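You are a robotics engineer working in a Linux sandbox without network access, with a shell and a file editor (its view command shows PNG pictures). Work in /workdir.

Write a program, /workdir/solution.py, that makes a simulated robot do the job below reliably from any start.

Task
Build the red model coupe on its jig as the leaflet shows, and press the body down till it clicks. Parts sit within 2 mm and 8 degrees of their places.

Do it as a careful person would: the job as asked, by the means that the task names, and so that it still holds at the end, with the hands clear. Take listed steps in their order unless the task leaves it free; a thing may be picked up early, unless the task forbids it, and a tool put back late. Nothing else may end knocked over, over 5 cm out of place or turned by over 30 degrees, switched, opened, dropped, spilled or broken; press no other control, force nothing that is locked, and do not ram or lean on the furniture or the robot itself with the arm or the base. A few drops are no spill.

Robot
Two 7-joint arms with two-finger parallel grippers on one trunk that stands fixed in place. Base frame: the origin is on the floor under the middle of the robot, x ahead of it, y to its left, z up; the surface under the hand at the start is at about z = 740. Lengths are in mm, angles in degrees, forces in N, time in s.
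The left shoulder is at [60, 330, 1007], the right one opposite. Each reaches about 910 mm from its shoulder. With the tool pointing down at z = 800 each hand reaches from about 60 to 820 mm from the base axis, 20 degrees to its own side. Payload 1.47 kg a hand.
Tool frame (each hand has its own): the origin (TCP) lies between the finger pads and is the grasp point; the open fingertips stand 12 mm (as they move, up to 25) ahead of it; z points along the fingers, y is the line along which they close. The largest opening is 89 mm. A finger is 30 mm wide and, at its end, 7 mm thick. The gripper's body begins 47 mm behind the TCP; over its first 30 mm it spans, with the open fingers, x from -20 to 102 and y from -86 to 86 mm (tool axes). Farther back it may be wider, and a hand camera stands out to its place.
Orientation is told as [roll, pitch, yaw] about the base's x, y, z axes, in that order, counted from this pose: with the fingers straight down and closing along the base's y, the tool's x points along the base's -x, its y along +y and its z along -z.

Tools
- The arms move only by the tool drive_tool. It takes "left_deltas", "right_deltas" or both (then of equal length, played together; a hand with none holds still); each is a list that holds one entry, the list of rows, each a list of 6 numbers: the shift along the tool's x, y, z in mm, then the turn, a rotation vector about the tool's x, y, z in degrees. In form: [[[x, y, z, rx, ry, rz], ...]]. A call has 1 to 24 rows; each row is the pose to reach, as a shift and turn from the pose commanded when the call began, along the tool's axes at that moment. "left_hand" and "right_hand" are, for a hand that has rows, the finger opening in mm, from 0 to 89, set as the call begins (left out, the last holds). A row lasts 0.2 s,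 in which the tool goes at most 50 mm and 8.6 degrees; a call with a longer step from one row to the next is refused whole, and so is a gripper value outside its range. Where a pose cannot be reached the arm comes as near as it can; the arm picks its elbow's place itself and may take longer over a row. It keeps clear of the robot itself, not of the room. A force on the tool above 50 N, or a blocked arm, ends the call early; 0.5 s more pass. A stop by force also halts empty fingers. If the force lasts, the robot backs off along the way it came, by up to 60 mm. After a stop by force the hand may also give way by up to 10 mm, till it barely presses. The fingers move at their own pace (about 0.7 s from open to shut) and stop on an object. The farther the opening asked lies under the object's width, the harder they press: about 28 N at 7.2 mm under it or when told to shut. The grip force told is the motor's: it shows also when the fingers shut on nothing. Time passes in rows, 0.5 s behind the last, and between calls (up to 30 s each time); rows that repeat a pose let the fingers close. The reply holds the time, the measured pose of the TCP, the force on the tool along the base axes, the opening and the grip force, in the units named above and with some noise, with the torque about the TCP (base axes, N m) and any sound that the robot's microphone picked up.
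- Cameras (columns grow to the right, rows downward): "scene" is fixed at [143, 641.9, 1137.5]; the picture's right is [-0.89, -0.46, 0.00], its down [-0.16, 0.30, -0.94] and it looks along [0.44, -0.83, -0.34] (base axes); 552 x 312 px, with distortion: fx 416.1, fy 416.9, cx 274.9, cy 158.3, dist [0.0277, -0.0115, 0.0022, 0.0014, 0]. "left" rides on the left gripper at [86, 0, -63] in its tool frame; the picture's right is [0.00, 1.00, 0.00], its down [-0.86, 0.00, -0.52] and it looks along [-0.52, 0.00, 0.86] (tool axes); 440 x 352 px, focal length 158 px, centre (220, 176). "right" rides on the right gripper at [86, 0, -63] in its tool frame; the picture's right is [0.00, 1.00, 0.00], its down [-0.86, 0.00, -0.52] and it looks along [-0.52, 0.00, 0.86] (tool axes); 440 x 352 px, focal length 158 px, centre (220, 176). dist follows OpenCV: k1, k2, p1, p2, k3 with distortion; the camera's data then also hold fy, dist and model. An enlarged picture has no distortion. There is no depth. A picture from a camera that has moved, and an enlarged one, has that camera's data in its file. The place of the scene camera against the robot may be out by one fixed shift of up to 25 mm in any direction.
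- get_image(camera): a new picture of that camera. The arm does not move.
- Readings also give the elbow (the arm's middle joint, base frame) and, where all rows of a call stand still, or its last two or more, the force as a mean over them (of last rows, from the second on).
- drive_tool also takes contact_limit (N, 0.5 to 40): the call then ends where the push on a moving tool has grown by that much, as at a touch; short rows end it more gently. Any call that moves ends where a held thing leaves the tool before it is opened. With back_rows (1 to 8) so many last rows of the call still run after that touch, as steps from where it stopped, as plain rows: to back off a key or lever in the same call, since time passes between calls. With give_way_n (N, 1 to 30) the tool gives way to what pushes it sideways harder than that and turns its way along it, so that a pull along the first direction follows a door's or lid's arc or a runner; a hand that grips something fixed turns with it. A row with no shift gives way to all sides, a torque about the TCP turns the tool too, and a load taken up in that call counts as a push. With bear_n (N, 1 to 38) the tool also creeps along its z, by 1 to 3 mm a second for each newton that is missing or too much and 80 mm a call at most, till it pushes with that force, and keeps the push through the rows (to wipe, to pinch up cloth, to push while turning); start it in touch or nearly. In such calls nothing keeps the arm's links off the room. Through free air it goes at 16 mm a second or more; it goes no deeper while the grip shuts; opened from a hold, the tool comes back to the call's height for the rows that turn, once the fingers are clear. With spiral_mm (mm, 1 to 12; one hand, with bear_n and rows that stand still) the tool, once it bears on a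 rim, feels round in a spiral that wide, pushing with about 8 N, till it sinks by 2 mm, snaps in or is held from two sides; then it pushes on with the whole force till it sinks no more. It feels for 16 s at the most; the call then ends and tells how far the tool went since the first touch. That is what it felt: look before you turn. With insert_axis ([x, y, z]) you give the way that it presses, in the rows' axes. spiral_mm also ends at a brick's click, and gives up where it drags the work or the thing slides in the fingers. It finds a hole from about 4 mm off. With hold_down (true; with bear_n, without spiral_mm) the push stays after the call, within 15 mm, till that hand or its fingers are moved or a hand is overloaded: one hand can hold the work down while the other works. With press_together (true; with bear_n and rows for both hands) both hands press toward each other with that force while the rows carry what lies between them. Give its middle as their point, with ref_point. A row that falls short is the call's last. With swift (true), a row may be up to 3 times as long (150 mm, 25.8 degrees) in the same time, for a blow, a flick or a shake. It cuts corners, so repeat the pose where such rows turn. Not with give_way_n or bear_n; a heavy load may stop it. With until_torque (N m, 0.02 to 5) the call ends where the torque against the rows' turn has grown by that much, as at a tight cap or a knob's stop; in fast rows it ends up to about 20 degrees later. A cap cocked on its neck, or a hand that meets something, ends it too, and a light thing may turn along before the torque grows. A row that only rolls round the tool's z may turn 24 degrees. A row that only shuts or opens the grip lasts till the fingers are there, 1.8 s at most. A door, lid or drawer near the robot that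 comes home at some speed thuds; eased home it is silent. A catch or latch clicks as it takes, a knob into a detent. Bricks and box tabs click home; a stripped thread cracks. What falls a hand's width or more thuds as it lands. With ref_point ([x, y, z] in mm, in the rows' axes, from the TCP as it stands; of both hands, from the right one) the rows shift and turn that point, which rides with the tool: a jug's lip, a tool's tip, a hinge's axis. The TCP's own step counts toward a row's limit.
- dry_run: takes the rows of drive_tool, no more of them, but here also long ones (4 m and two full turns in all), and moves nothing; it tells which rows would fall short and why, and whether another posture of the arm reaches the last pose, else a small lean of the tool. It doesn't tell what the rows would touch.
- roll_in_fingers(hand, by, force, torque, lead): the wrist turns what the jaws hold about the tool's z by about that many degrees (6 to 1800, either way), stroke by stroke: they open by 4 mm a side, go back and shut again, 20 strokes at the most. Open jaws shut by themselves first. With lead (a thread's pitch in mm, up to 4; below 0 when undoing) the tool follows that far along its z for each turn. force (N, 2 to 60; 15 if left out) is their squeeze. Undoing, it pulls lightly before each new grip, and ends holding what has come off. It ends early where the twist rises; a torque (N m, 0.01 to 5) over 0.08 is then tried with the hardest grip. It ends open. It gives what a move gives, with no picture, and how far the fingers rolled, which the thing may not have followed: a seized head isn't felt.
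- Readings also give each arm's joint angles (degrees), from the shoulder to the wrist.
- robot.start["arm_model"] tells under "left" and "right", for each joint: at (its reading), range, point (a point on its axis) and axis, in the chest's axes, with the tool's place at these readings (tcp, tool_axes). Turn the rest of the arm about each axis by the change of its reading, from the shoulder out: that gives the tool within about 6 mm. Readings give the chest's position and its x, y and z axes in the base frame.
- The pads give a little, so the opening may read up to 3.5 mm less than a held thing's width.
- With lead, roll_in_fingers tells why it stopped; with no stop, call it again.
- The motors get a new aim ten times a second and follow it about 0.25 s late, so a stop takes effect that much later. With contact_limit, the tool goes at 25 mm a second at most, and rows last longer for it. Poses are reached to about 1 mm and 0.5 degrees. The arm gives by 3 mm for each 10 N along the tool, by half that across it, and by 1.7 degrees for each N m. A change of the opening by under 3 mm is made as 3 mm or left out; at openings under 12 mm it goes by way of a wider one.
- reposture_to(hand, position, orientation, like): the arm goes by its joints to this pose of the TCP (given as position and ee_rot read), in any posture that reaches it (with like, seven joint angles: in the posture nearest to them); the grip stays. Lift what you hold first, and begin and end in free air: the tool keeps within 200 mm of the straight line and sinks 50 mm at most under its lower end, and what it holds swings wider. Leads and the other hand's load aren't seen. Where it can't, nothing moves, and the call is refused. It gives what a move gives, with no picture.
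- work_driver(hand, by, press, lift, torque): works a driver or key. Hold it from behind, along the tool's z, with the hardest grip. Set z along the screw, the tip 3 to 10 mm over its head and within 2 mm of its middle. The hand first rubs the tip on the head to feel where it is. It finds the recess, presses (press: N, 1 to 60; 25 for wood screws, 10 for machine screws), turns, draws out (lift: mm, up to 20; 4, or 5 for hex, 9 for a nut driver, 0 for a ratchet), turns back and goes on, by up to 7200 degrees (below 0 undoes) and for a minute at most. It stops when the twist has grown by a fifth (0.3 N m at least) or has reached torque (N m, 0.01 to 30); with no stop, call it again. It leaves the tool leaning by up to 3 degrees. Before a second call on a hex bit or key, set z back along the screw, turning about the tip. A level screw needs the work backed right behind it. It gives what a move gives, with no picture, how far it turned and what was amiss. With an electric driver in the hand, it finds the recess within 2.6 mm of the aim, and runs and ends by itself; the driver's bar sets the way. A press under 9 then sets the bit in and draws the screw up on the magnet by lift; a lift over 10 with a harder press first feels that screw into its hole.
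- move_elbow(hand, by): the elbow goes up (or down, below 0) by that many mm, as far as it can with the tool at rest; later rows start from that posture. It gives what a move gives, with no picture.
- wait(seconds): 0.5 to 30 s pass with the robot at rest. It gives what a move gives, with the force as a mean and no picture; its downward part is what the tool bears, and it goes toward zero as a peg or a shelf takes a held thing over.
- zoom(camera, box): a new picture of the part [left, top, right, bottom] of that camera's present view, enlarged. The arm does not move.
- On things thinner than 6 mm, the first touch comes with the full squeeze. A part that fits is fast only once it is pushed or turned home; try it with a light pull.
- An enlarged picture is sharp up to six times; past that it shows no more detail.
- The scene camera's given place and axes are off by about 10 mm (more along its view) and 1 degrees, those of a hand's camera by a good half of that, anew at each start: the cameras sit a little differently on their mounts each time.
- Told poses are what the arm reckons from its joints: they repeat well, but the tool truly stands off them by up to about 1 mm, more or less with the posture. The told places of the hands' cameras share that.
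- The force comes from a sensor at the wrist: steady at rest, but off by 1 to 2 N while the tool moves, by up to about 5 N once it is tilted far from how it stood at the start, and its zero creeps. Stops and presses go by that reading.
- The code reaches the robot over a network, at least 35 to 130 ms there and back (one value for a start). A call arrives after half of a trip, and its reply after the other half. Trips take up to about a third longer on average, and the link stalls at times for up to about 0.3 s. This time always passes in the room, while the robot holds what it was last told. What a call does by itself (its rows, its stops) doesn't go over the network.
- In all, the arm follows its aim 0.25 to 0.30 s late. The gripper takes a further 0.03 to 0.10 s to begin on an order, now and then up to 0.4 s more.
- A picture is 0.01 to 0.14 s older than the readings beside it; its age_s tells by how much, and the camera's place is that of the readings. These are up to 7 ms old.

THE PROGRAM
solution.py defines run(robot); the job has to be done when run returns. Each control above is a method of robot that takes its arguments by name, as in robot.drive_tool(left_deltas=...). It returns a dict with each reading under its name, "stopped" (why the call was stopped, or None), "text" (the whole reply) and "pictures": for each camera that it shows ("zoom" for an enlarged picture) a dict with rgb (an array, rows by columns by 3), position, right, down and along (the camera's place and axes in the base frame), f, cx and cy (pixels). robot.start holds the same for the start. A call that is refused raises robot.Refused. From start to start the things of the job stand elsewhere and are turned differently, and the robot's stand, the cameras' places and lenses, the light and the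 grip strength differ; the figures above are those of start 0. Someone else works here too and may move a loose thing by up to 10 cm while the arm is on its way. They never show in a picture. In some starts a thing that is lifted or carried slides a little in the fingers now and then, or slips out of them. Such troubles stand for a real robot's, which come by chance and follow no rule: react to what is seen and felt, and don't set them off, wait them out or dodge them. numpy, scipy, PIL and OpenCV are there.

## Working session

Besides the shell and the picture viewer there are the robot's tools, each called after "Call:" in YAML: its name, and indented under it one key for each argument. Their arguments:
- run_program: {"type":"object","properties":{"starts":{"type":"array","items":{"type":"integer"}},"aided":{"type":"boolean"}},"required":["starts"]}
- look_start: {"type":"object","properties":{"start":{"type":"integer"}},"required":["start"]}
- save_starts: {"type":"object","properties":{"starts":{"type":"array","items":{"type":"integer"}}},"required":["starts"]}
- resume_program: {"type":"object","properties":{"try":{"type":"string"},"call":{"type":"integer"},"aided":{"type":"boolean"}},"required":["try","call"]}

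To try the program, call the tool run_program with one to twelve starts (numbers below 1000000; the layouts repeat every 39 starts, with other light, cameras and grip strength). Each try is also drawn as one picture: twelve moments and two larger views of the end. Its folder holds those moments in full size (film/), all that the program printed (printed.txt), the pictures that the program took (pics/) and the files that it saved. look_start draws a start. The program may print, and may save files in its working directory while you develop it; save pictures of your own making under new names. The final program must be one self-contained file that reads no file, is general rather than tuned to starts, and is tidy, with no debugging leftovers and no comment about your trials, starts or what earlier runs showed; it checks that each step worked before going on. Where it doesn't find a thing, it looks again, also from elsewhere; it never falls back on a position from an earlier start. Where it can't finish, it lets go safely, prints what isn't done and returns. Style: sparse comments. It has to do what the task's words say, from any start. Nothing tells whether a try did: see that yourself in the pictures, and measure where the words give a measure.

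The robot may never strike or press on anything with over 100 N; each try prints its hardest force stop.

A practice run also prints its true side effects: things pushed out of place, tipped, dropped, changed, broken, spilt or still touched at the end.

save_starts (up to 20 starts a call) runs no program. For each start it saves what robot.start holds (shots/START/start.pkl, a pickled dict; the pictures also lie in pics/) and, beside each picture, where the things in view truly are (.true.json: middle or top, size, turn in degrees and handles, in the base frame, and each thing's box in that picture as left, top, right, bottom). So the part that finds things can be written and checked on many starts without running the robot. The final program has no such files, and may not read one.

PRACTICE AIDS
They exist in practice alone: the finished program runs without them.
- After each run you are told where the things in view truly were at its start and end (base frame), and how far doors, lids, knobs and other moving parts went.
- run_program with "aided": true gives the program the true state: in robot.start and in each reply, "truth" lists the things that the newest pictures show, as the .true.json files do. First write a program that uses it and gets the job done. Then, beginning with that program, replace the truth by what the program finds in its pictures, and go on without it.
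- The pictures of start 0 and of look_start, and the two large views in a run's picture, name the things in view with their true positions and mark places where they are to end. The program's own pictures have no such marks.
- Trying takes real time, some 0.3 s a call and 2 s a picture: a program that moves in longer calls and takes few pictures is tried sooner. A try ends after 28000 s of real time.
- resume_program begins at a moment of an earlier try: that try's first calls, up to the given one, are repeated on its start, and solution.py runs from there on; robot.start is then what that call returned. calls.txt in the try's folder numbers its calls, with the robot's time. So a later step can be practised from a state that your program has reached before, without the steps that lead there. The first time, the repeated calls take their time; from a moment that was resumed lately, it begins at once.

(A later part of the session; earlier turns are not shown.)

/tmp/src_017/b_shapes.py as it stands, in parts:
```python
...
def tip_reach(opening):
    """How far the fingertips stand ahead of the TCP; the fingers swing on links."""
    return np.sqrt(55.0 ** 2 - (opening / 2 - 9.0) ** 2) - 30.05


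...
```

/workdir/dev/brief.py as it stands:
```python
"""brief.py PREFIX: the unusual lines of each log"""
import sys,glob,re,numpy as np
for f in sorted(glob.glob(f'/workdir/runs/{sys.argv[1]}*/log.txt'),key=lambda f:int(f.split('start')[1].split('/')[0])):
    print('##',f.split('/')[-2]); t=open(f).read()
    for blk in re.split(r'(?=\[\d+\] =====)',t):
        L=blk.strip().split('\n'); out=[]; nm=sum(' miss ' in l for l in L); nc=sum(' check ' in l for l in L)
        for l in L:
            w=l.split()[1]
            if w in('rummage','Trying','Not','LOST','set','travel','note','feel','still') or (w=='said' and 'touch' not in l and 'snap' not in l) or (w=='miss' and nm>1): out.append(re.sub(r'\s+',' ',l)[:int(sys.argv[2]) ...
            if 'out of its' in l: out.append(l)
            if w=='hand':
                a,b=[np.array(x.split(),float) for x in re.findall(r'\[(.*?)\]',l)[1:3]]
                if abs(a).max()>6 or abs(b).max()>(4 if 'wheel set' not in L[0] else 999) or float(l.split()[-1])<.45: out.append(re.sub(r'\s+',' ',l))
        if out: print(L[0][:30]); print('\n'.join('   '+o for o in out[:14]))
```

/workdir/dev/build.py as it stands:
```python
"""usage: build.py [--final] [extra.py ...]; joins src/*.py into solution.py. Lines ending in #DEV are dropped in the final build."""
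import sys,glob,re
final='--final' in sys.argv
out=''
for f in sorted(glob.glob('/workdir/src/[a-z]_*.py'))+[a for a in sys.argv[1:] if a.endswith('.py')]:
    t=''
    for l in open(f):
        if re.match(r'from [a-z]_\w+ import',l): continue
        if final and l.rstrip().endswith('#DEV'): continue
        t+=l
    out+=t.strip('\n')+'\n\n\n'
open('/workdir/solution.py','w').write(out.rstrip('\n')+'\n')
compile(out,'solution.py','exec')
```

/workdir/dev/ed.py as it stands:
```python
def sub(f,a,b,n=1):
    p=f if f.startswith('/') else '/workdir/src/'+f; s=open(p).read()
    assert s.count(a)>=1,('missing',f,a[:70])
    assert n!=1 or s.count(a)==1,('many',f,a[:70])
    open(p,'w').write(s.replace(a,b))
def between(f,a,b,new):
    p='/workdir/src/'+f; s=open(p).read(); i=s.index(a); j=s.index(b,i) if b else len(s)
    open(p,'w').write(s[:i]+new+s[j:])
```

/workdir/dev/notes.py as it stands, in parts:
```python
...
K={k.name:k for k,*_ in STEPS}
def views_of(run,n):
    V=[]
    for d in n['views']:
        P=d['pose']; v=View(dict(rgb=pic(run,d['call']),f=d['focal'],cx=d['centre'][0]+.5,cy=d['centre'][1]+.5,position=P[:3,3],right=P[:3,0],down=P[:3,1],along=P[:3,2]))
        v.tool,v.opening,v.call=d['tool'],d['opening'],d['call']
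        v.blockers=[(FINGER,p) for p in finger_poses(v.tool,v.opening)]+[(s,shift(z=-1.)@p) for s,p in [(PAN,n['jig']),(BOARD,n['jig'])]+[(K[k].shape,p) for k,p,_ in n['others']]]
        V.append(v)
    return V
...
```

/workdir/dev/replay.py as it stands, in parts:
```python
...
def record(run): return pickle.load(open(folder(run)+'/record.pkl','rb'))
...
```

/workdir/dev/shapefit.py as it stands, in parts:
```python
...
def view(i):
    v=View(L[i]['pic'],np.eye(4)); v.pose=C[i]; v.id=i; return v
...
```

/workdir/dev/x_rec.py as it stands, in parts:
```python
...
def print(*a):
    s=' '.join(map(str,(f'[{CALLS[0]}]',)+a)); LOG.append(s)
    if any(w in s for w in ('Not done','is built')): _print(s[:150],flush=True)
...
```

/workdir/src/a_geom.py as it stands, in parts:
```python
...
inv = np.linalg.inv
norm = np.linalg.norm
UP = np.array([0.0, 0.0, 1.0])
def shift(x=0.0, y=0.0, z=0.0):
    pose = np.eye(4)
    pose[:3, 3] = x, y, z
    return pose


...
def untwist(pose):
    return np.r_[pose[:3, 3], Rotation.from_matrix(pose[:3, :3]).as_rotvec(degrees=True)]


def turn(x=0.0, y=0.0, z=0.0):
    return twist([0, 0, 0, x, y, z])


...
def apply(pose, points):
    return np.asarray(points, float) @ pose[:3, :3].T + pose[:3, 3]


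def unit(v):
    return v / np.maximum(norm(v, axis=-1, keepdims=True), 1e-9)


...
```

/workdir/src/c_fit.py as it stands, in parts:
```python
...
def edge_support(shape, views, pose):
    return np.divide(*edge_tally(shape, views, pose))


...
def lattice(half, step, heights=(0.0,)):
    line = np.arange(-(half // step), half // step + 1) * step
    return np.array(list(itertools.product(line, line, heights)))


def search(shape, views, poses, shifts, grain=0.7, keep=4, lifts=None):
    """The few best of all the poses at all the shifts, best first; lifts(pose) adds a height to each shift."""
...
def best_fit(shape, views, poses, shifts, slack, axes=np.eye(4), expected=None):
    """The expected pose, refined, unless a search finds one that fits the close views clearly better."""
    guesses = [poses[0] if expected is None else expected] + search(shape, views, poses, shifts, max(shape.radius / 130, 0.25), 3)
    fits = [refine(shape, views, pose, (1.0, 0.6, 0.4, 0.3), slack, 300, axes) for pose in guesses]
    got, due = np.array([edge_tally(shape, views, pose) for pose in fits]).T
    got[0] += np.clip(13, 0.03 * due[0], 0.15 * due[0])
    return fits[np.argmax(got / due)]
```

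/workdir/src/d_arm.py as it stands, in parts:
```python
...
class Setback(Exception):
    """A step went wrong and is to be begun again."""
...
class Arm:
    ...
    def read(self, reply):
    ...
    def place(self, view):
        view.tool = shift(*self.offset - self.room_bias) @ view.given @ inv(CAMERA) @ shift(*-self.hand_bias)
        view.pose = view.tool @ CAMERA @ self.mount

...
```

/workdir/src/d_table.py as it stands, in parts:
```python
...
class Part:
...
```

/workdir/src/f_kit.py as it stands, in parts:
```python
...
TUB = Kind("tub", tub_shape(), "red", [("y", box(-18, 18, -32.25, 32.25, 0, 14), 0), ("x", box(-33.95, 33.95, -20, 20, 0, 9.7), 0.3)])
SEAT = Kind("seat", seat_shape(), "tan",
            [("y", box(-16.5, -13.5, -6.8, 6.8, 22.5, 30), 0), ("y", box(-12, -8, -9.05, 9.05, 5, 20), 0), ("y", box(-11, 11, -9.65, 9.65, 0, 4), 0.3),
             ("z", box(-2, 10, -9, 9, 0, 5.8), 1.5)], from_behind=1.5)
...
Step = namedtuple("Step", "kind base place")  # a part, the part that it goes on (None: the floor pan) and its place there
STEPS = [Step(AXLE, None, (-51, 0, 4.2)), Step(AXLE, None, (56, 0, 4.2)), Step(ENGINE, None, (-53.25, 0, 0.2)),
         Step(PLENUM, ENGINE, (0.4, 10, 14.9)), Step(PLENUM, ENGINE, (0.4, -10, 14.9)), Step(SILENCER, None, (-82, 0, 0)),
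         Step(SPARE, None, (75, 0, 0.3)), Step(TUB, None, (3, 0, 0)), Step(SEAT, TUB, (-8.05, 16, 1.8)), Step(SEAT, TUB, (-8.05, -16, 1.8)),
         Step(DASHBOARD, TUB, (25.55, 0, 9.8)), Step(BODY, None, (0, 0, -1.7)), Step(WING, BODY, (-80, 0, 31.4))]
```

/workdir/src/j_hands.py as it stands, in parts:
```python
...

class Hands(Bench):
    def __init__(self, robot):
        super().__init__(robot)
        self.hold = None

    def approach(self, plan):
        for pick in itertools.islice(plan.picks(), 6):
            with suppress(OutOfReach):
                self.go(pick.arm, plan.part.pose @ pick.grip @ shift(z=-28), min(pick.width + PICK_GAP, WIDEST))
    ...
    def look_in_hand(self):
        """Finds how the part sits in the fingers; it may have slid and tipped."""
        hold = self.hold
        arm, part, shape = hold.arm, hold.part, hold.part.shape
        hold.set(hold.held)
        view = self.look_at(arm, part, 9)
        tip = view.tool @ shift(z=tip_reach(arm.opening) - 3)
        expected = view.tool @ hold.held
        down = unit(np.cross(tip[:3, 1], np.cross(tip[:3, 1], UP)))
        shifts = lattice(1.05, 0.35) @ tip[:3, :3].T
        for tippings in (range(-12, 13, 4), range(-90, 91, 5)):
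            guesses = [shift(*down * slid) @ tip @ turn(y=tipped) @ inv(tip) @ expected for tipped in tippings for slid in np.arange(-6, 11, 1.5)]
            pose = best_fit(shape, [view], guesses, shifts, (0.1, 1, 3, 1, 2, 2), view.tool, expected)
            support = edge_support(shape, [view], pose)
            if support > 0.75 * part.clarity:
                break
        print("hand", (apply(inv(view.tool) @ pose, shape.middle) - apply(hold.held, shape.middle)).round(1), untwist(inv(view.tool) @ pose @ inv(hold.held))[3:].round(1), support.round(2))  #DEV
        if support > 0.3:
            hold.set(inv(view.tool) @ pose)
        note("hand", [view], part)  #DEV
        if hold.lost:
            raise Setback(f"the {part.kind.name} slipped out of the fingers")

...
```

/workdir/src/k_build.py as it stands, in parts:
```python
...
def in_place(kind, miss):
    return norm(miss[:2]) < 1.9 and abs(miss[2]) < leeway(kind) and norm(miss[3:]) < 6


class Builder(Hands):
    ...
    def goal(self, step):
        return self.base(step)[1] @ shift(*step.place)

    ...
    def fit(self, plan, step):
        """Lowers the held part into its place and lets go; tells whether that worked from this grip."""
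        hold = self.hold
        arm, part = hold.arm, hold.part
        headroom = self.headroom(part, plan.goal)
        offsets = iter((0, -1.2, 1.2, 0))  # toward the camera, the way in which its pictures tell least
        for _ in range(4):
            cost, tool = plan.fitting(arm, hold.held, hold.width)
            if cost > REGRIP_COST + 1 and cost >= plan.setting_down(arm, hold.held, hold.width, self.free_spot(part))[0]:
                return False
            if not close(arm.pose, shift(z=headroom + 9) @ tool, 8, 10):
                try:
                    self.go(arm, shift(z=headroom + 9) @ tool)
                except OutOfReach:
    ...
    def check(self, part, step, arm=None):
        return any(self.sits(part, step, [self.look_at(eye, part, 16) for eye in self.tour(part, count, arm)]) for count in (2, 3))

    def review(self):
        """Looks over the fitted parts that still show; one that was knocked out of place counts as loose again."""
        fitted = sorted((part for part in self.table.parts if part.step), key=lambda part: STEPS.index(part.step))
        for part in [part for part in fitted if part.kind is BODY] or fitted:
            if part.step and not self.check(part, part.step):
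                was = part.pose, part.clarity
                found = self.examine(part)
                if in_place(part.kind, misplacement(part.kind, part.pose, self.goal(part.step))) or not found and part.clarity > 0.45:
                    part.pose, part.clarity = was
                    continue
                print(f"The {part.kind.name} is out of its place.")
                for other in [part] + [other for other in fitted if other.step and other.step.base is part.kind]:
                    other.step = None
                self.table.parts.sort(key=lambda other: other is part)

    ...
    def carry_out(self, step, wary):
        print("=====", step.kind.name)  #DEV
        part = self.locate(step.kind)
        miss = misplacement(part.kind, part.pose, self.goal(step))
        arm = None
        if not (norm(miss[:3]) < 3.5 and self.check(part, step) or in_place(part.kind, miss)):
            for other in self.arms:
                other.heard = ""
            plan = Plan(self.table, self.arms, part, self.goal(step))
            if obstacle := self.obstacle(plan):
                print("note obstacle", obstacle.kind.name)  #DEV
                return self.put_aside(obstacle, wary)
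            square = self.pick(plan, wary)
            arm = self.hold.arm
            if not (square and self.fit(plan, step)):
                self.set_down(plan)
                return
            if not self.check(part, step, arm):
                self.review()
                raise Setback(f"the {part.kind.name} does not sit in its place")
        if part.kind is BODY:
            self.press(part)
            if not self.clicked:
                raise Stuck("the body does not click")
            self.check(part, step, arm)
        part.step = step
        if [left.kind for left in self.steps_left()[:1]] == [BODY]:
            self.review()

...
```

View /workdir/dev/v.png

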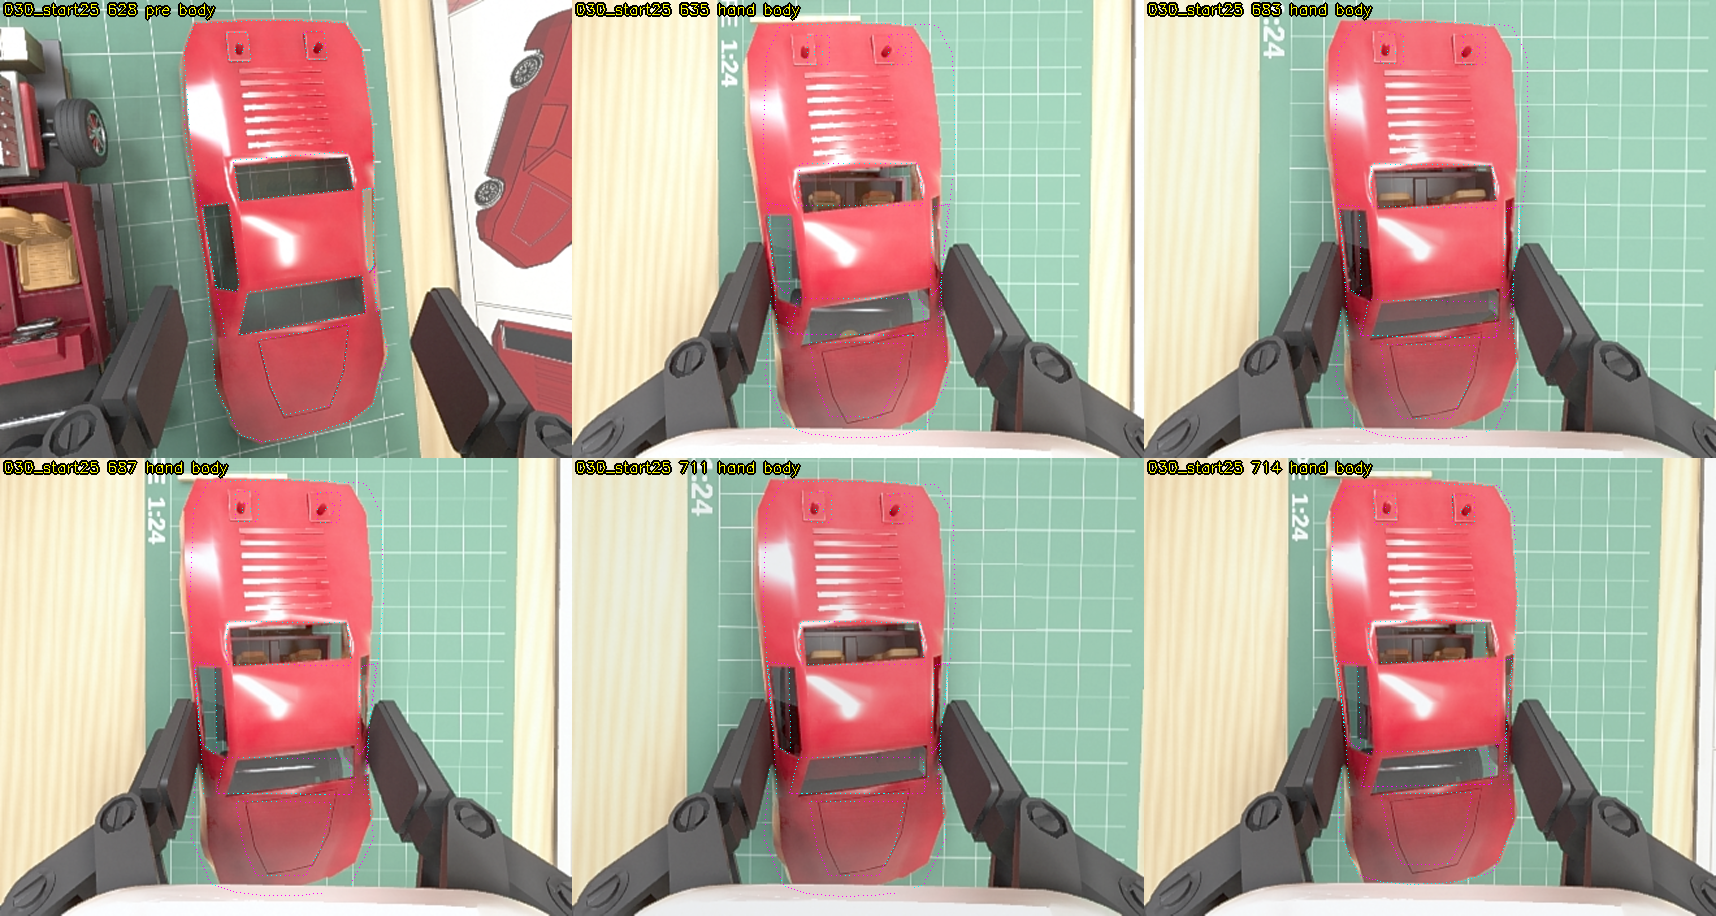

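```bash
cd /workdir && cat > dev/stat.py <<'E'
import glob,re,sys,collections,numpy as np
np.set_printoptions(suppress=True,linewidth=200)
C=collections.defaultdict(list); M=collections.defaultdict(list); F=collections.defaultdict(list)
vec=lambda s:np.array(re.search(r'\[([^\]]*)\]',s)[1].split(),float)
for pat in sys.argv[1:]:
  for f in sorted(glob.glob(f'/workdir/runs/{pat}*/log.txt')):
    for blk in open(f).read().split('===== ')[1:]:
        L=[l.split('] ',1)[-1] for l in blk.split('\n')]; k=L[0]
        m=[vec(l) for l in L if l.startswith('miss')]; c=[vec(l) for l in L if l.startswith('check')]
        if m and c:
            C[k].append(c[0]); M[k].append(m[-1]); F[k].append((len(m)>1,any('feel' in l for l in L)))
            if k=='seat' and (len(m)>1 or abs(m[0][4])>4): print(f.split('/')[3][:3],f.split('start')[1][:3],[l for l in L if 'pick' in l][-1].split('spare')[0].strip(),[l for l in L if l.startswith('sight')][0],m[0][[0,1,2,4]],m[-1][:3],c[0][:3])
for k in C: print(k,len(C[k]),'check',np.mean(C[k],0).round(2),np.std(C[k],0).round(2),'miss',np.mean(M[k],0).round(1),'retry/feel',np.sum(F[k],0))
E
python3 dev/stat.py 024 025 029 030; grep -n "def seat_shape" -A14 src/b_shapes.py; grep -n "def tub_shape" -A14 src/b_shapes.py; cd dev; RAW=1 S=1.2 C=3 python3 notes.py 030_start24 hand seat 420-475
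```

```text
029 173 pick right cost 1.2 w14 lean 0 sight [ 0.2  0.6 -0.2] 452 0.76 [ 0.4 -0.3  0.9 -6.6] [0.9 0.  0.3] [ 0.2  0.1 -0.1]
029 41/ pick right cost 1.2 w14 lean 0 sight [-0.2  0.2 -0. ] 402 0.72 [ 0.3 -0.5  0.7 -6.7] [1.4 0.2 1.5] [-0.4  0.1 -0. ]
030 21/ pick right cost 1.0 w14 lean 0 sight [-0.5  0.1  0.2] 451 0.69 [ 1.2 -0.   1.3 -6.8] [0.3 1.  1. ] [-0.2  1.2 -0.5]
030 21/ pick right cost 1.4 w14 lean 1 sight [ 1.2  1.1 -0.2] 428 0.72 [ 1.7  1.1  1.7 -6.1] [ 1.2 -1.1  1. ] [ 0.2 -0.3 -0.1]
030 24/ pick right cost 1.1 w14 lean 1 sight [ 0.4 -0.1  0.3] 413 0.67 [ 0.5 -0.1  1.4 -8.4] [ 1.3 -0.3  0.8] [-0.2 -0.1 -0. ]
wheel set 46 check [-0.03 -0.18 -0.15 -0.08  0.   -0.03] [0.22 0.31 0.15 0.12 0.   0.29] miss [-0.1 -0.1  0.1 -0.   0.   0.1] retry/feel [0 1]
engine 23 check [ 0.04 -0.07 -0.03  0.21  0.1   0.07] [0.16 0.21 0.24 0.17 0.34 0.18] miss [ 0.  -0.2  0.  -0.1  0.1 -0. ] retry/feel [0 1]
plenum 43 check [ 0.11 -0.14 -0.09 -0.14 -0.14 -0.03] [0.31 0.27 0.28 0.32 0.38 0.32] miss [-0.  -0.4 -0.2 -0.5 -0.1  0. ] retry/feel [1 0]
silencer 21 check [ 0.06 -0.24  0.06  0.01  0.09 -0.06] [0.38 0.24 0.37 0.12 0.32 0.34] miss [-0.  -0.1  0.1 -0.  -0.3 -0.1] retry/feel [0 0]
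spare wheel 21 check [ 0.  -0.  -0.1 -0.5 -0.1  0. ] [0.29 0.25 0.2  0.79 0.73 0.  ] miss [-0.   0.   0.3 -0.  -0.5  0. ] retry/feel [0 1]
tub 21 check [-0.03 -0.21  0.18  0.   -0.13  0.01] [0.18 0.15 0.11 0.09 0.09 0.12] miss [ 0.1 -0.2  0.2  0.  -0.2  0. ] retry/feel [0 1]
seat 42 check [-0.21  0.11 -0.08 -0.03 -0.22  0.09] [0.22 0.26 0.12 0.24 0.12 0.51] miss [ 0.1  0.   0.3 -0.  -0.6  0.2] retry/feel [5 6]
dashboard 21 check [-0.42 -0.06  0.27  0.02 -0.3  -0.27] [0.18 0.23 0.09 0.15 0.52 0.33] miss [-0.  -0.1  0.3  0.1 -0.1  0.1] retry/feel [0 0]
body 21 check [-0.06  0.11  1.1   0.11 -0.17  0.12] [0.45 0.26 0.28 0.18 0.11 0.49] miss [ 0.   0.1  1.4 -0.1 -0.1 -0. ] retry/feel [1 1]
wing 21 check [ 0.04 -0.07  0.08  0.09  0.09 -0.03] [0.29 0.31 0.19 0.08 0.37 0.41] miss [ 0.   0.1  0.2 -0.  -0.2 -0. ] retry/feel [0 1]
86:def seat_shape():
87-    base = both_sides([(x * end, y, z) for x, y in ((11.1, 9.67), (11.7, 9.07)) for end in SIDES for z in (0, 3.25)])
88-    cushion = both_sides([(x, y, z) for x, y in ((-9, 9.1), (10.05, 9.1), (11.5, 7.65)) for z in (3, 4.5)])
89-    bolster = np.vstack([box(-7, 9.8, 6.6, 9.4, 4.4, 4.4), box(-7, 8.35, 7.9, 8.5, 5.8, 5.8)])
90-    lean = shift(-10.43, 0, 3.45) @ turn(y=-16.9)
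91-    back = both_sides([(x, y, z) for y, z in ((9.2, -0.5), (9.2, 16.8), (7.8, 18.2)) for x in (0, 2.95)])
92-    head = both_sides([(x, y, z) for y, z in ((6.4, 18), (6.4, 26.8), (4.75, 28.45)) for x in (0.75, 3.5)])
93-    flank = np.vstack([box(2.85, 2.85, 7.2, 9.2, 0, 17), box(5.3, 5.3, 7.95, 8.55, 0, 13.5)])
94-    solids = [base, cushion, apply(lean, back), apply(lean, head)]
95-    solids += [solid * [1, side, 1] for solid in (bolster, apply(lean, flank)) for side in SIDES]
96-    return Shape([(solid, "tan") for solid in solids], step=0.8)
97-
98-
99-def dashboard_shape():
100-    cowl = across([(-7.05, 8.7), (1.05, 8.7)], 8.25, 23.5) + across([(-7.5, 12.25), (-1.2, 12.25)], 8.7, 23.2)
77:def tub_shape():
78-    wall = [(-33.95, 0), (-33.95, 19.95), (33.95, 9.8), (33.95, 0)]
79-    solids = [box(-33.95, 33.95, -32.25, 32.25, 0, 1.8), box(-33.95, -31.9, -32.25, 32.25, 0, 19.9),
80-              box(18.15, 33.95, -32.25, 32.25, 0, 9.75), box(-32.5, 19, -3.3, 3.3, 0.5, 6.25), peg(25.5, 13.9, 9.75), peg(25.5, -21.3, 9.75)]
81-    solids += [across(wall, 30.6 * side, 32.25 * side) for side in SIDES]
82-    pockets = [(loop([(-20.2, 10.05, 1.9), (4.1, 10.05, 1.9)]) + [0, 16 * side, 0], UP) for side in SIDES]
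83-    return Shape([(solid, "red") for solid in solids], pockets)
84-
85-
86-def seat_shape():
87-    base = both_sides([(x * end, y, z) for x, y in ((11.1, 9.67), (11.7, 9.07)) for end in SIDES for z in (0, 3.25)])
88-    cushion = both_sides([(x, y, z) for x, y in ((-9, 9.1), (10.05, 9.1), (11.5, 7.65)) for z in (3, 4.5)])
89-    bolster = np.vstack([box(-7, 9.8, 6.6, 9.4, 4.4, 4.4), box(-7, 8.35, 7.9, 8.5, 5.8, 5.8)])
90-    lean = shift(-10.43, 0, 3.45) @ turn(y=-16.9)
91-    back = both_sides([(x, y, z) for y, z in ((9.2, -0.5), (9.2, 16.8), (7.8, 18.2)) for x in (0, 2.95)])
6
```

View /workdir/dev/v.png

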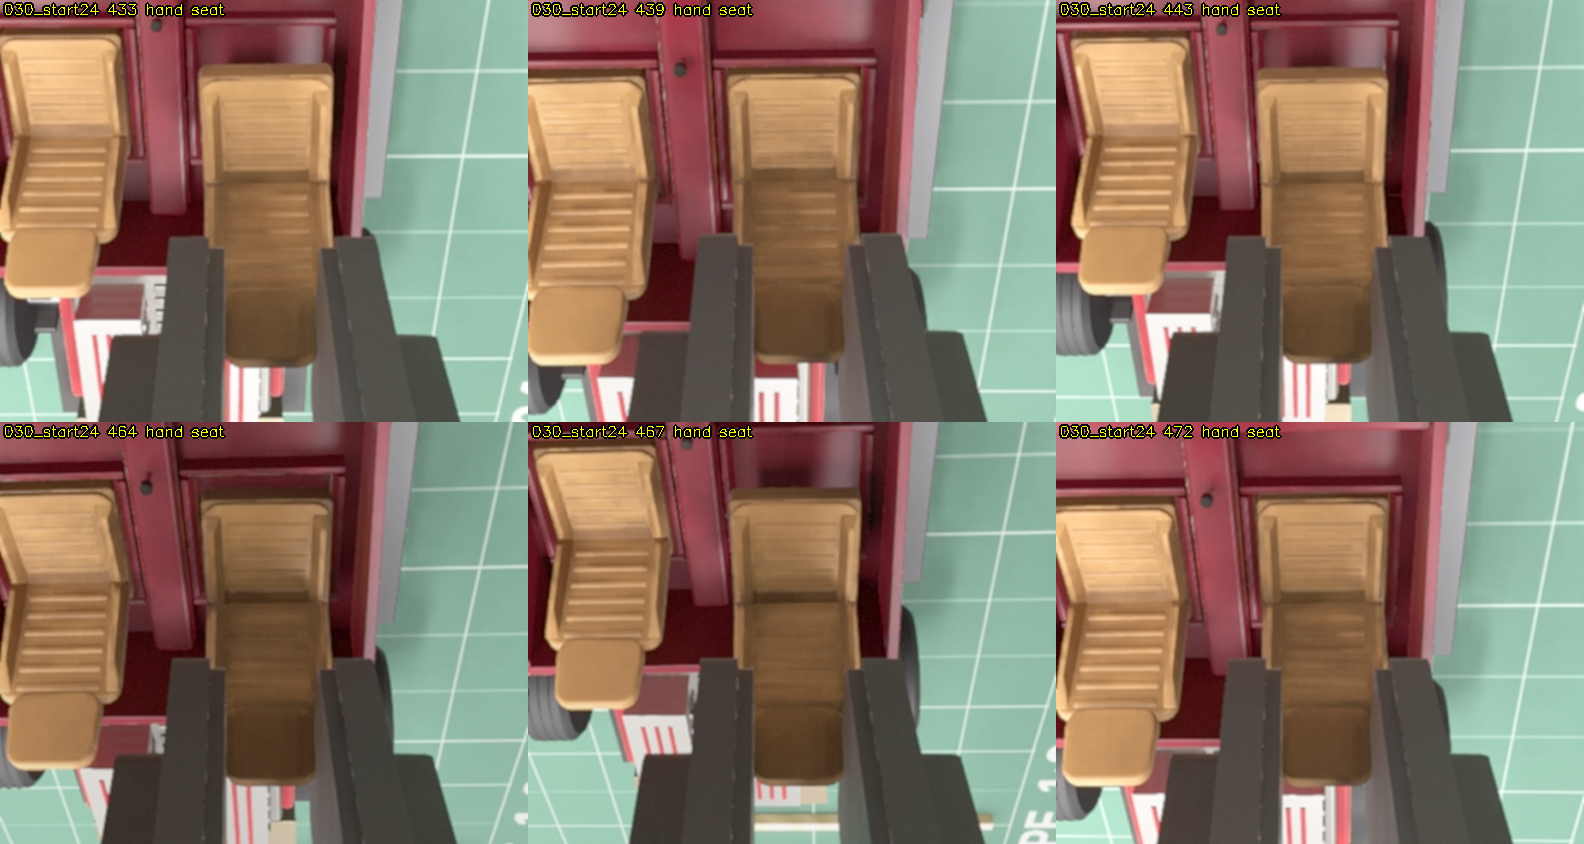

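```bash
cd /workdir && cat > dev/e.py <<'E'
from ed import *
sub('f_kit.py','Step(SEAT, TUB, (-8.05, 16, 1.8)), Step(SEAT, TUB, (-8.05, -16, 1.8))','Step(SEAT, TUB, (-8.35, 16, 1.8)), Step(SEAT, TUB, (-8.35, -16, 1.8))')
sub('f_kit.py','(25.55, 0, 9.8)','(25.25, 0, 9.9)')
between('j_hands.py','''        tip = view.tool @ shift(z=tip_reach(arm.opening) - 3)''','''        print("hand"''','''        support, pose = fit_in_hand(part, view, view.tool @ hold.held)
''')
sub('j_hands.py','''        arm, part, shape = hold.arm, hold.part, hold.part.shape
''','''        arm, part = hold.arm, hold.part
        shape = part.shape  #DEV
''')
sub('j_hands.py','''        """Finds how the part sits in the fingers; it may have slid and tipped."""
''','')
sub('j_hands.py','''class Hands(Bench):''','''def fit_in_hand(part, view, expected):
    """The support and the pose of a part between the fingers; it may have slid and tipped, or sit askew."""
    tip = view.tool @ shift(z=tip_reach(view.opening) - 3)
    down = unit(np.cross(tip[:3, 1], np.cross(tip[:3, 1], UP)))
    slides = np.arange(-6, 11, 1.5)
    searches = ((1.05, slides, [0], range(-12, 13, 4), [0]), (3.15, (-3, 0, 3), range(-21, 22, 3), (-3, 0, 3), range(-4, 5, 2)),
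                (1.05, slides, [0], range(-90, 91, 5), [0]))
    fits = []
    for reach, *ways in searches:
        guesses = [shift(*down * slid) @ tip @ turn(*spin) @ inv(tip) @ expected for slid, *spin in itertools.product(*ways)]
        pose = best_fit(part.shape, [view], guesses, lattice(reach, 0.35) @ tip[:3, :3].T, (0.1, 1, 3, 1, 2, 2), view.tool, expected)
        fits.append((edge_support(part.shape, [view], pose), pose))
        if fits[-1][0] > (0.75 if len(fits) == 1 else 0.9) * part.clarity:
            break
    return max(fits, key=lambda fit: fit[0])


class Hands(Bench):''')
E
cd dev && python3 e.py && cat > t36.py <<'E'
from notes import *
from k_build import *
import time
for run in sys.argv[1:]:
    cl=0
    for n in record(run)['notes']:
        if n['what'] not in('examine','hand'): continue
        k=K[n['kind']]; V=views_of(run,n); s=edge_support(k.shape,V,n['pose'])
        if n['what']=='examine': cl=s; continue
        if s<0.76*cl:
            p=Part(k,n['pose']); p.clarity=cl; t=time.process_time(); s2,P=fit_in_hand(p,V[0],n['pose']); T=inv(V[0].tool)
            print(run,n['call'],k.name,round(cl,2),round(s,2),round(s2,2),(apply(T@P,k.shape.middle)-apply(T@n['pose'],k.shape.middle)).round(1),untwist(T@P@inv(T@n['pose']))[3:].round(1),round(time.process_time()-t))
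E
ls ../runs | grep -E "^0(24|29|30)" | xargs -P2 -n9 python3 t36.py
```

```text
024_start10 147 wheel set 0.71 0.54 0.54 [ 0. -0. -0.] [-0.  -0.3 -0. ] 0
024_start18 702 dashboard 0.76 0.53 0.53 [-0. -0.  0.] [ 0.1 -0.   0. ] 2
029_start173 146 wheel set 0.69 0.5 0.51 [ 0.  0. -0.] [ 0.5 -0.1  0.5] 3
029_start92 247 wheel set 0.77 0.57 0.57 [ 0. -0. -0.] [-0.1 -0.  -0.1] 3
030_start20 464 seat 0.65 0.41 0.58 [ 2.6 -0.8  2.4] [ -0.9 -25.6   4. ] 2
030_start21 142 wheel set 0.76 0.57 0.59 [ 0.1 -0.  -0.1] [-0.  -0.6 -0. ] 0
030_start25 635 body 0.57 0.23 0.56 [-0.3  0.   0.2] [12.3  0.6  0.6] 3
030_start25 683 body 0.57 0.3 0.6 [0.2 0.7 1.9] [9.8 0.5 1.1] 3
030_start25 687 body 0.57 0.33 0.57 [0.2 0.7 2.2] [9.4 0.2 1. ] 3
030_start25 711 body 0.57 0.33 0.56 [-0.5  0.2  2.4] [9.  1.2 1.5] 3
030_start25 714 body 0.57 0.35 0.55 [ 0.8  2.2 -0.4] [8.  0.3 1.9] 3
030_start25 738 body 0.57 0.38 0.6 [ 1.3  1.8 -1.8] [8.1 0.  2.9] 3
```

```bash
cd /workdir && cat > dev/e.py <<'E'
from ed import *
sub('k_build.py','''        if not (norm(miss[:3]) < 3.5 and self.check(part, step) or in_place(part.kind, miss)):
''','''        there = norm(miss[:3]) < 3.5 and self.check(part, step) or in_place(part.kind, miss)
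        if not there or wary and self.askew(part, step):
''')
sub('k_build.py','''                raise Setback(f"the {part.kind.name} does not sit in its place")
''','''                raise Setback(f"the {part.kind.name} does not sit in its place")
            if wary and self.askew(part, step):
                raise Setback(f"the {part.kind.name} sits askew")
''')
sub('k_build.py','''    def review(self):''','''    def askew(self, part, step):
        """Whether the part would carry what goes on it too far from its place."""
        places = [other.place for other in STEPS if other.base is part.kind]
        return not self.clicked and any(norm((apply(part.pose, place) - apply(self.goal(step), place))[:2]) > 1.6 for place in places)

    def review(self):''')
E
cd dev && python3 e.py; cd .. && python3 dev/build.py dev/x_rec.py && python3 -c "import solution"
```

```text
(no output)
```

Call:
run_program:
  starts: [26,27,28,29,30,31]

```text
start 26: the program ran to its end; ended at 1364 s after 712 calls; force stops 0; side effects: none; picture: runs/031_start26/film.png
truly, at the start (base frame, mm): wheel set middle [542.0, 191.0, 759.0], turned -99.0 degrees; wheel set middle [598.0, 64.0, 763.0], turned -90.0 degrees; engine block middle [694.0, 239.0, 750.0], turned 63.0 degrees; intake plenum middle [589.0, -37.0, 754.0], turned 27.0 degrees; intake plenum middle [748.0, 48.0, 754.0], turned -54.0 degrees; rear silencer middle [525.0, -157.0, 754.0], turned 68.0 degrees; spare wheel middle [559.0, -103.0, 754.0], turned 174.0 degrees; cockpit tub middle [733.0, -326.0, 760.0], turned -117.0 degrees; tan bucket seat middle [682.0, -240.0, 766.0], turned -145.0 degrees; tan bucket seat middle [693.0, -409.0, 756.0], turned -109.0 degrees; cockpit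 dashboard middle [560.0, -297.0, 757.0], turned -35.0 degrees; rear wing middle [790.0, -427.0, 746.0], turned 6.0 degrees; coupe body middle [759.0, -106.0, 770.0], turned 81.0 degrees; black floor pan middle [630.0, -95.0, 769.0], turned -90.0 degrees; coupe project board middle [670.0, -95.0, 753.0], turned -90.0 degrees
truly, at the end (base frame, mm): wheel set middle [629.0, -149.0, 772.0], turned -90.0 degrees; wheel set middle [630.0, -42.0, 772.0], turned -90.0 degrees; engine block middle [630.0, -40.0, 778.0], turned -90.0 degrees; intake plenum middle [640.0, -41.0, 787.0], turned 91.0 degrees; intake plenum middle [620.0, -41.0, 787.0], turned -90.0 degrees; rear silencer middle [630.0, -12.0, 774.0], turned -91.0 degrees; spare wheel middle [629.0, -169.0, 772.0], turned -158.0 degrees; cockpit tub middle [630.0, -96.0, 778.0], turned -90.0 degrees; tan bucket seat middle [645.0, -85.0, 786.0], turned -90.0 degrees; tan bucket seat middle [613.0, -85.0, 786.0], turned -91.0 degrees; cockpit dashboard middle [630.0, -118.0, 785.0], turned -91.0 degrees; rear wing middle [629.0, -13.0, 804.0], turned -89.0 degrees; coupe body middle [630.0, -95.0, 786.0], turned -90.0 degrees
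[710] The coupe is built and its body has clicked home.

start 27: the program ran to its end; ended at 1465 s after 801 calls; force stops 0; side effects: none; picture: runs/031_start27/film.png
truly, at the start (base frame, mm): wheel set middle [492.0, 230.0, 763.0], turned -161.0 degrees; wheel set middle [667.0, 319.0, 753.0], turned 91.0 degrees; engine block middle [645.0, 154.0, 760.0], turned -158.0 degrees; intake plenum middle [750.0, 327.0, 744.0], turned 43.0 degrees; intake plenum middle [783.0, 160.0, 744.0], turned 90.0 degrees; rear silencer middle [555.0, 326.0, 746.0], turned -111.0 degrees; spare wheel middle [784.0, -322.0, 744.0], turned 146.0 degrees; cockpit tub middle [659.0, -298.0, 759.0], turned -52.0 degrees; tan bucket seat middle [497.0, -157.0, 766.0], turned -85.0 degrees; tan bucket seat middle [662.0, -223.0, 766.0], turned 21.0 degrees; cockpit dashboard middle [516.0, -302.0, 755.0], turned -37.0 degrees; rear wing middle [460.0, -41.0, 749.0], turned 37.0 degrees; coupe body middle [702.0, -5.0, 770.0], turned -72.0 degrees; black floor pan middle [580.0, 5.0, 769.0], turned -90.0 degrees; coupe project board middle [620.0, 5.0, 753.0], turned -90.0 degrees
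truly, at the end (base frame, mm): wheel set middle [579.0, 57.0, 772.0], turned -90.0 degrees; wheel set middle [579.0, -50.0, 772.0], turned -90.0 degrees; engine block middle [580.0, 60.0, 778.0], turned -90.0 degrees; intake plenum middle [569.0, 59.0, 787.0], turned 90.0 degrees; intake plenum middle [589.0, 59.0, 787.0], turned 90.0 degrees; rear silencer middle [580.0, 89.0, 774.0], turned -90.0 degrees; spare wheel middle [580.0, -68.0, 772.0], turned 101.0 degrees; cockpit tub middle [580.0, 3.0, 778.0], turned -90.0 degrees; tan bucket seat middle [595.0, 15.0, 786.0], turned -90.0 degrees; tan bucket seat middle [564.0, 15.0, 786.0], turned -92.0 degrees; cockpit dashboard middle [579.0, -19.0, 785.0], turned -90.0 degrees; rear wing middle [579.0, 87.0, 804.0], turned -90.0 degrees; coupe body middle [580.0, 5.0, 786.0], turned -90.0 degrees
[797] The coupe is built and its body has clicked home.

start 28: the program ran to its end; ended at 1456 s after 775 calls; force stops 0; side effects: none; picture: runs/031_start28/film.png
truly, at the start (base frame, mm): wheel set middle [516.0, 191.0, 759.0], turned -143.0 degrees; wheel set middle [477.0, -184.0, 759.0], turned 52.0 degrees; engine block middle [458.0, 1.0, 751.0], turned -129.0 degrees; intake plenum middle [694.0, 186.0, 754.0], turned 102.0 degrees; intake plenum middle [777.0, 20.0, 745.0], turned -91.0 degrees; rear silencer middle [744.0, 229.0, 746.0], turned 120.0 degrees; spare wheel middle [455.0, -409.0, 744.0], turned 93.0 degrees; cockpit tub middle [732.0, -344.0, 760.0], turned -91.0 degrees; tan bucket seat middle [481.0, -86.0, 766.0], turned -128.0 degrees; tan bucket seat middle [600.0, -254.0, 766.0], turned -171.0 degrees; cockpit dashboard middle [520.0, -309.0, 757.0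], turned 160.0 degrees; rear wing middle [638.0, -333.0, 756.0], turned -125.0 degrees; coupe body middle [692.0, -95.0, 770.0], turned -90.0 degrees; black floor pan middle [580.0, -95.0, 769.0], turned -90.0 degrees; coupe project board middle [620.0, -95.0, 753.0], turned -90.0 degrees
truly, at the end (base frame, mm): wheel set middle [580.0, -150.0, 772.0], turned -90.0 degrees; wheel set middle [580.0, -43.0, 772.0], turned 90.0 degrees; engine block middle [580.0, -41.0, 778.0], turned -90.0 degrees; intake plenum middle [570.0, -41.0, 787.0], turned 90.0 degrees; intake plenum middle [589.0, -42.0, 787.0], turned 90.0 degrees; rear silencer middle [579.0, -12.0, 774.0], turned -90.0 degrees; spare wheel middle [580.0, -169.0, 772.0], turned -106.0 degrees; cockpit tub middle [580.0, -97.0, 778.0], turned -90.0 degrees; tan bucket seat middle [596.0, -86.0, 786.0], turned -90.0 degrees; tan bucket seat middle [564.0, -86.0, 786.0], turned -90.0 degrees; cockpit dashboard middle [580.0, -120.0, 785.0], turned -90.0 degrees; rear wing middle [580.0, -14.0, 804.0], turned -90.0 degrees; coupe body middle [580.0, -96.0, 786.0], turned -90.0 degrees
[771] The coupe is built and its body has clicked home.

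start 29: the program ran to its end; ended at 1258 s after 451 calls; force stops 0; side effects: none; picture: runs/031_start29/film.png
truly, at the start (base frame, mm): wheel set middle [608.0, 201.0, 759.0], turned 18.0 degrees; wheel set middle [569.0, -65.0, 759.0], turned 150.0 degrees; engine block middle [561.0, 115.0, 755.0], turned 6.0 degrees; intake plenum middle [640.0, -48.0, 754.0], turned 110.0 degrees; rear silencer middle [678.0, 236.0, 746.0], turned -89.0 degrees; spare wheel middle [575.0, -221.0, 751.0], turned 92.0 degrees; cockpit tub middle [786.0, -403.0, 758.0], turned -23.0 degrees; tan bucket seat middle [686.0, -211.0, 766.0], turned 0.0 degrees; tan bucket seat middle [583.0, -145.0, 766.0], turned 149.0 degrees; cockpit dashboard middle [669.0, -300.0, 757.0], turned 105.0 degrees; rear wing middle [560.0, -373.0, 746.0], turned -168.0 degrees; coupe body middle [792.0, -95.0, 770.0], turned -90.0 degrees; black floor pan middle [680.0, -95.0, 769.0], turned -90.0 degrees; coupe project board middle [720.0, -95.0, 753.0], turned -90.0 degrees
truly, at the end (base frame, mm): wheel set middle [680.0, -150.0, 772.0], turned -90.0 degrees; wheel set middle [680.0, -44.0, 772.0], turned 90.0 degrees; engine block middle [681.0, -41.0, 778.0], turned -90.0 degrees; intake plenum middle [455.0, -6.0, 744.0], turned -179.0 degrees; intake plenum middle [875.0, -105.0, 745.0], turned -98.0 degrees; rear silencer middle [678.0, 236.0, 746.0], turned -89.0 degrees; spare wheel middle [575.0, -222.0, 751.0], turned 95.0 degrees; cockpit tub middle [786.0, -403.0, 758.0], turned -23.0 degrees; tan bucket seat middle [686.0, -211.0, 766.0], turned 0.0 degrees; tan bucket seat middle [583.0, -145.0, 766.0], turned 149.0 degrees; cockpit dashboard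 middle [669.0, -300.0, 757.0], turned 105.0 degrees; rear wing middle [560.0, -373.0, 746.0], turned -168.0 degrees; coupe body middle [792.0, -96.0, 770.0], turned -90.0 degrees
[449] Not done: the plenum could not be fitted. Still to be fitted: plenum, plenum, silencer, spare wheel, tub, seat, seat, dashboard, body, wing.

start 30: the program ran to its end; ended at 1392 s after 712 calls; force stops 0; side effects: none; picture: runs/031_start30/film.png
truly, at the start (base frame, mm): wheel set middle [553.0, 281.0, 753.0], turned 65.0 degrees; wheel set middle [477.0, -116.0, 759.0], turned 140.0 degrees; engine block middle [680.0, 216.0, 756.0], turned -47.0 degrees; intake plenum middle [640.0, 141.0, 754.0], turned 53.0 degrees; intake plenum middle [775.0, -32.0, 745.0], turned 93.0 degrees; rear silencer middle [471.0, 56.0, 753.0], turned -55.0 degrees; spare wheel middle [616.0, 12.0, 754.0], turned 21.0 degrees; cockpit tub middle [772.0, -386.0, 758.0], turned 12.0 degrees; tan bucket seat middle [501.0, 11.0, 766.0], turned -35.0 degrees; tan bucket seat middle [576.0, -226.0, 766.0], turned -142.0 degrees; cockpit dashboard middle [572.0, -341.0, 757.0], turned 164.0 degrees; rear wing middle [456.0, -183.0, 749.0], turned 104.0 degrees; coupe body middle [692.0, -95.0, 770.0], turned -90.0 degrees; black floor pan middle [580.0, -95.0, 769.0], turned -90.0 degrees; coupe project board middle [620.0, -95.0, 753.0], turned -90.0 degrees
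truly, at the end (base frame, mm): wheel set middle [579.0, -149.0, 772.0], turned 109.0 degrees; wheel set middle [580.0, -42.0, 772.0], turned 90.0 degrees; engine block middle [580.0, -40.0, 778.0], turned -90.0 degrees; intake plenum middle [570.0, -40.0, 787.0], turned 90.0 degrees; intake plenum middle [589.0, -40.0, 787.0], turned -90.0 degrees; rear silencer middle [579.0, -12.0, 774.0], turned -90.0 degrees; spare wheel middle [580.0, -168.0, 772.0], turned -97.0 degrees; cockpit tub middle [579.0, -96.0, 778.0], turned -90.0 degrees; tan bucket seat middle [595.0, -85.0, 786.0], turned -90.0 degrees; tan bucket seat middle [563.0, -85.0, 786.0], turned -90.0 degrees; cockpit dashboard middle [579.0, -118.0, 785.0], turned -91.0 degrees; rear wing middle [580.0, -13.0, 804.0], turned -90.0 degrees; coupe body middle [580.0, -95.0, 786.0], turned -91.0 degrees
[710] The coupe is built and its body has clicked home.

start 31: the program ran to its end; ended at 1468 s after 747 calls; force stops 0; side effects: none; picture: runs/031_start31/film.png
truly, at the start (base frame, mm): wheel set middle [576.0, 211.0, 763.0], turned -48.0 degrees; wheel set middle [518.0, 332.0, 758.0], turned -8.0 degrees; engine block middle [459.0, -3.0, 755.0], turned -14.0 degrees; intake plenum middle [462.0, 279.0, 744.0], turned 0.0 degrees; intake plenum middle [685.0, 205.0, 754.0], turned 92.0 degrees; rear silencer middle [698.0, 338.0, 746.0], turned -37.0 degrees; spare wheel middle [499.0, -88.0, 754.0], turned -81.0 degrees; cockpit tub middle [751.0, -324.0, 756.0], turned 55.0 degrees; tan bucket seat middle [487.0, 85.0, 766.0], turned -34.0 degrees; tan bucket seat middle [656.0, -273.0, 766.0], turned 61.0 degrees; cockpit dashboard middle [553.0, -321.0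, 747.0], turned 28.0 degrees; rear wing middle [714.0, -226.0, 756.0], turned 93.0 degrees; coupe body middle [692.0, 5.0, 770.0], turned -90.0 degrees; black floor pan middle [580.0, 5.0, 769.0], turned -90.0 degrees; coupe project board middle [620.0, 5.0, 753.0], turned -90.0 degrees
truly, at the end (base frame, mm): wheel set middle [580.0, 57.0, 772.0], turned -90.0 degrees; wheel set middle [580.0, -50.0, 772.0], turned -90.0 degrees; engine block middle [580.0, 60.0, 778.0], turned -90.0 degrees; intake plenum middle [590.0, 60.0, 787.0], turned -91.0 degrees; intake plenum middle [570.0, 59.0, 787.0], turned 89.0 degrees; rear silencer middle [579.0, 89.0, 774.0], turned -90.0 degrees; spare wheel middle [579.0, -69.0, 772.0], turned -78.0 degrees; cockpit tub middle [579.0, 3.0, 778.0], turned -90.0 degrees; tan bucket seat middle [595.0, 15.0, 786.0], turned -90.0 degrees; tan bucket seat middle [563.0, 15.0, 786.0], turned -90.0 degrees; cockpit dashboard middle [579.0, -19.0, 785.0], turned -89.0 degrees; rear wing middle [580.0, 87.0, 804.0], turned -91.0 degrees; coupe body middle [580.0, 5.0, 786.0], turned -90.0 degrees
[745] The coupe is built and its body has clicked home.
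```

```bash
cd /workdir && python3 dev/brief.py $(ls runs | tail -1 | cut -c1-3) 130 | grep -v rummage
```

```text
## 031_start26
[35] ===== wheel set
   [96] note obstacle plenum
   [114] set down 7.1 [451. -4. 739.] 55.0
[156] ===== wheel set
   [167] said ['right hand out of reach, approached as far as the arm can: row 19 (row 19: the arm is stretched; short by 33.0 mm and
   [167] travel fell short [-83.7 -7.8 -81.8 1.4 -1.5 7.1] [-123.3, -77.5, 99.3, 31.4, -101.2, -84.9, 131.0] 576.0 214.0 13.0
[305] ===== silencer
   [331] hand [-0.4 -0.5 -2.6] [-0. 69.6 0. ] 0.58
   [332] set down 12.9 [436. -4. 739.] 5.0
[676] ===== wing
   [695] hand [ 0. 0.4 -0. ] [-6. 1.3 -0.1] 0.72
## 031_start27
[192] ===== plenum
   [208] set down 14.4 [400. 66. 739.] 20.0
[214] ===== plenum
   [234] set down 7.3 [400. 66. 739.] 50.0
## 031_start28
[197] ===== plenum
   [214] set down 13.4 [400. -4. 739.] 5.0
[220] ===== plenum
   [237] set down 7.4 [400. -4. 739.] 50.0
[387] ===== tub
   [410] feel sank 2.8 [-0.2 -0.5] [-0.7 -0.3 1.9]
[424] ===== seat
   [449] hand [ 0.8 0.6 -1.5] [-1.2 8.8 -0.3] 0.64
   [449] miss 0.0 [ 0.9 -0.3 1.6 -0.8 -8.9 0.3] [ 0.4 -0.6 0.7]
   [473] miss 0.9 [ 0.7 0.9 2.8 -0.1 0. 0.5] [-1.3 0.4 4. ]
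   [498] miss 0.8 [ 2.3 0.9 2.4 -0.3 0.7 0.4] [-0.7 0.5 3.4]
   [521] feel sank 3.1 [ 1.1 -2. ] [ 1. -2.4 2. ]
   [526] feel sank 1.9 [-1. 0.6] [0.4 0.6 1.1]
   [529] miss 0.6 [ 2.1 1.2 1. 0. 1.7 -0.5] [-0.4 -0.1 3.1]
## 031_start29
[37] ===== wheel set
   [96] note obstacle plenum
   [103] Trying again: no way was found to take the plenum.
[103] ===== wheel set
   [192] note obstacle plenum
   [208] set down 4.9 [455. -4. 739.] 0.0
   [210] hand [ 2.4 -3.9 -0.7] [15.1 4. -4.3] 0.31
   [210] set down 5.4 [455. -4. 739.] 11.0
   [212] hand [-1. -1.7 1.4] [-11.9 -2.5 -4.1] 0.35
   [212] set down 5.0 [455. -4. 739.] 0.0
[323] ===== plenum
   [333] Trying again: no way was found to take the plenum.
[333] ===== plenum
   [342] Trying again: no way was found to take the plenum.
[342] ===== plenum
   [351] Trying again: no way was found to take the plenum.
[351] ===== plenum
   [360] Trying again: no way was found to take the plenum.
[360] ===== plenum
   [369] Trying again: no way was found to take the plenum.
[369] ===== plenum
   [377] Trying again: no way was found to take the plenum.
[377] ===== plenum
   [385] Trying again: no way was found to take the plenum.
[385] ===== plenum
   [394] Trying again: no way was found to take the plenum.
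[394] ===== plenum
   [404] Trying again: no way was found to take the plenum.
[404] ===== plenum
   [412] Trying again: no way was found to take the plenum.
[412] ===== plenum
   [421] Trying again: no way was found to take the plenum.
[421] ===== plenum
   [431] Trying again: no way was found to take the plenum.
[431] ===== plenum
   [440] Trying again: no way was found to take the plenum.
[440] ===== plenum
   [449] Trying again: no way was found to take the plenum.
   [449] Not done: the plenum could not be fitted. Still to be fitted: plenum, plenum, silencer, spare wheel, tub, seat, seat, dashbo
## 031_start30
[187] ===== plenum
   [207] set down 13.4 [400. -34. 740.] 5.0
[213] ===== plenum
   [229] set down 7.5 [400. -34. 740.] 55.0
[305] ===== silencer
   [331] hand [-0. -0.2 -0.1] [ 0.1 0.4 -0.3] 0.44
[448] ===== seat
   [474] feel sank 1.8 [-0.2 -0.5] [ 0.2 -0. 0.6]
   [477] hand [ 0.4 -0.5 -1. ] [1.2 8.2 0.3] 0.64
   [477] miss 0.0 [ 0.5 0.6 0.9 1.1 -7.9 -0.4] [-0.1 0.9 1. ]
   [480] hand [-0.8 0.1 1.4] [ 0. -5.8 -0.1] 0.6
   [499] feel sank 2.2 [-0.2 -2.2] [-0.5 -1.8 1.1]
   [501] miss 0.0 [ 1. -0.6 0.2 -0. -2.3 0.1] [-0.2 0.7 0.9]
## 031_start31
[187] ===== plenum
   [200] Trying again: the plenum has moved.
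```

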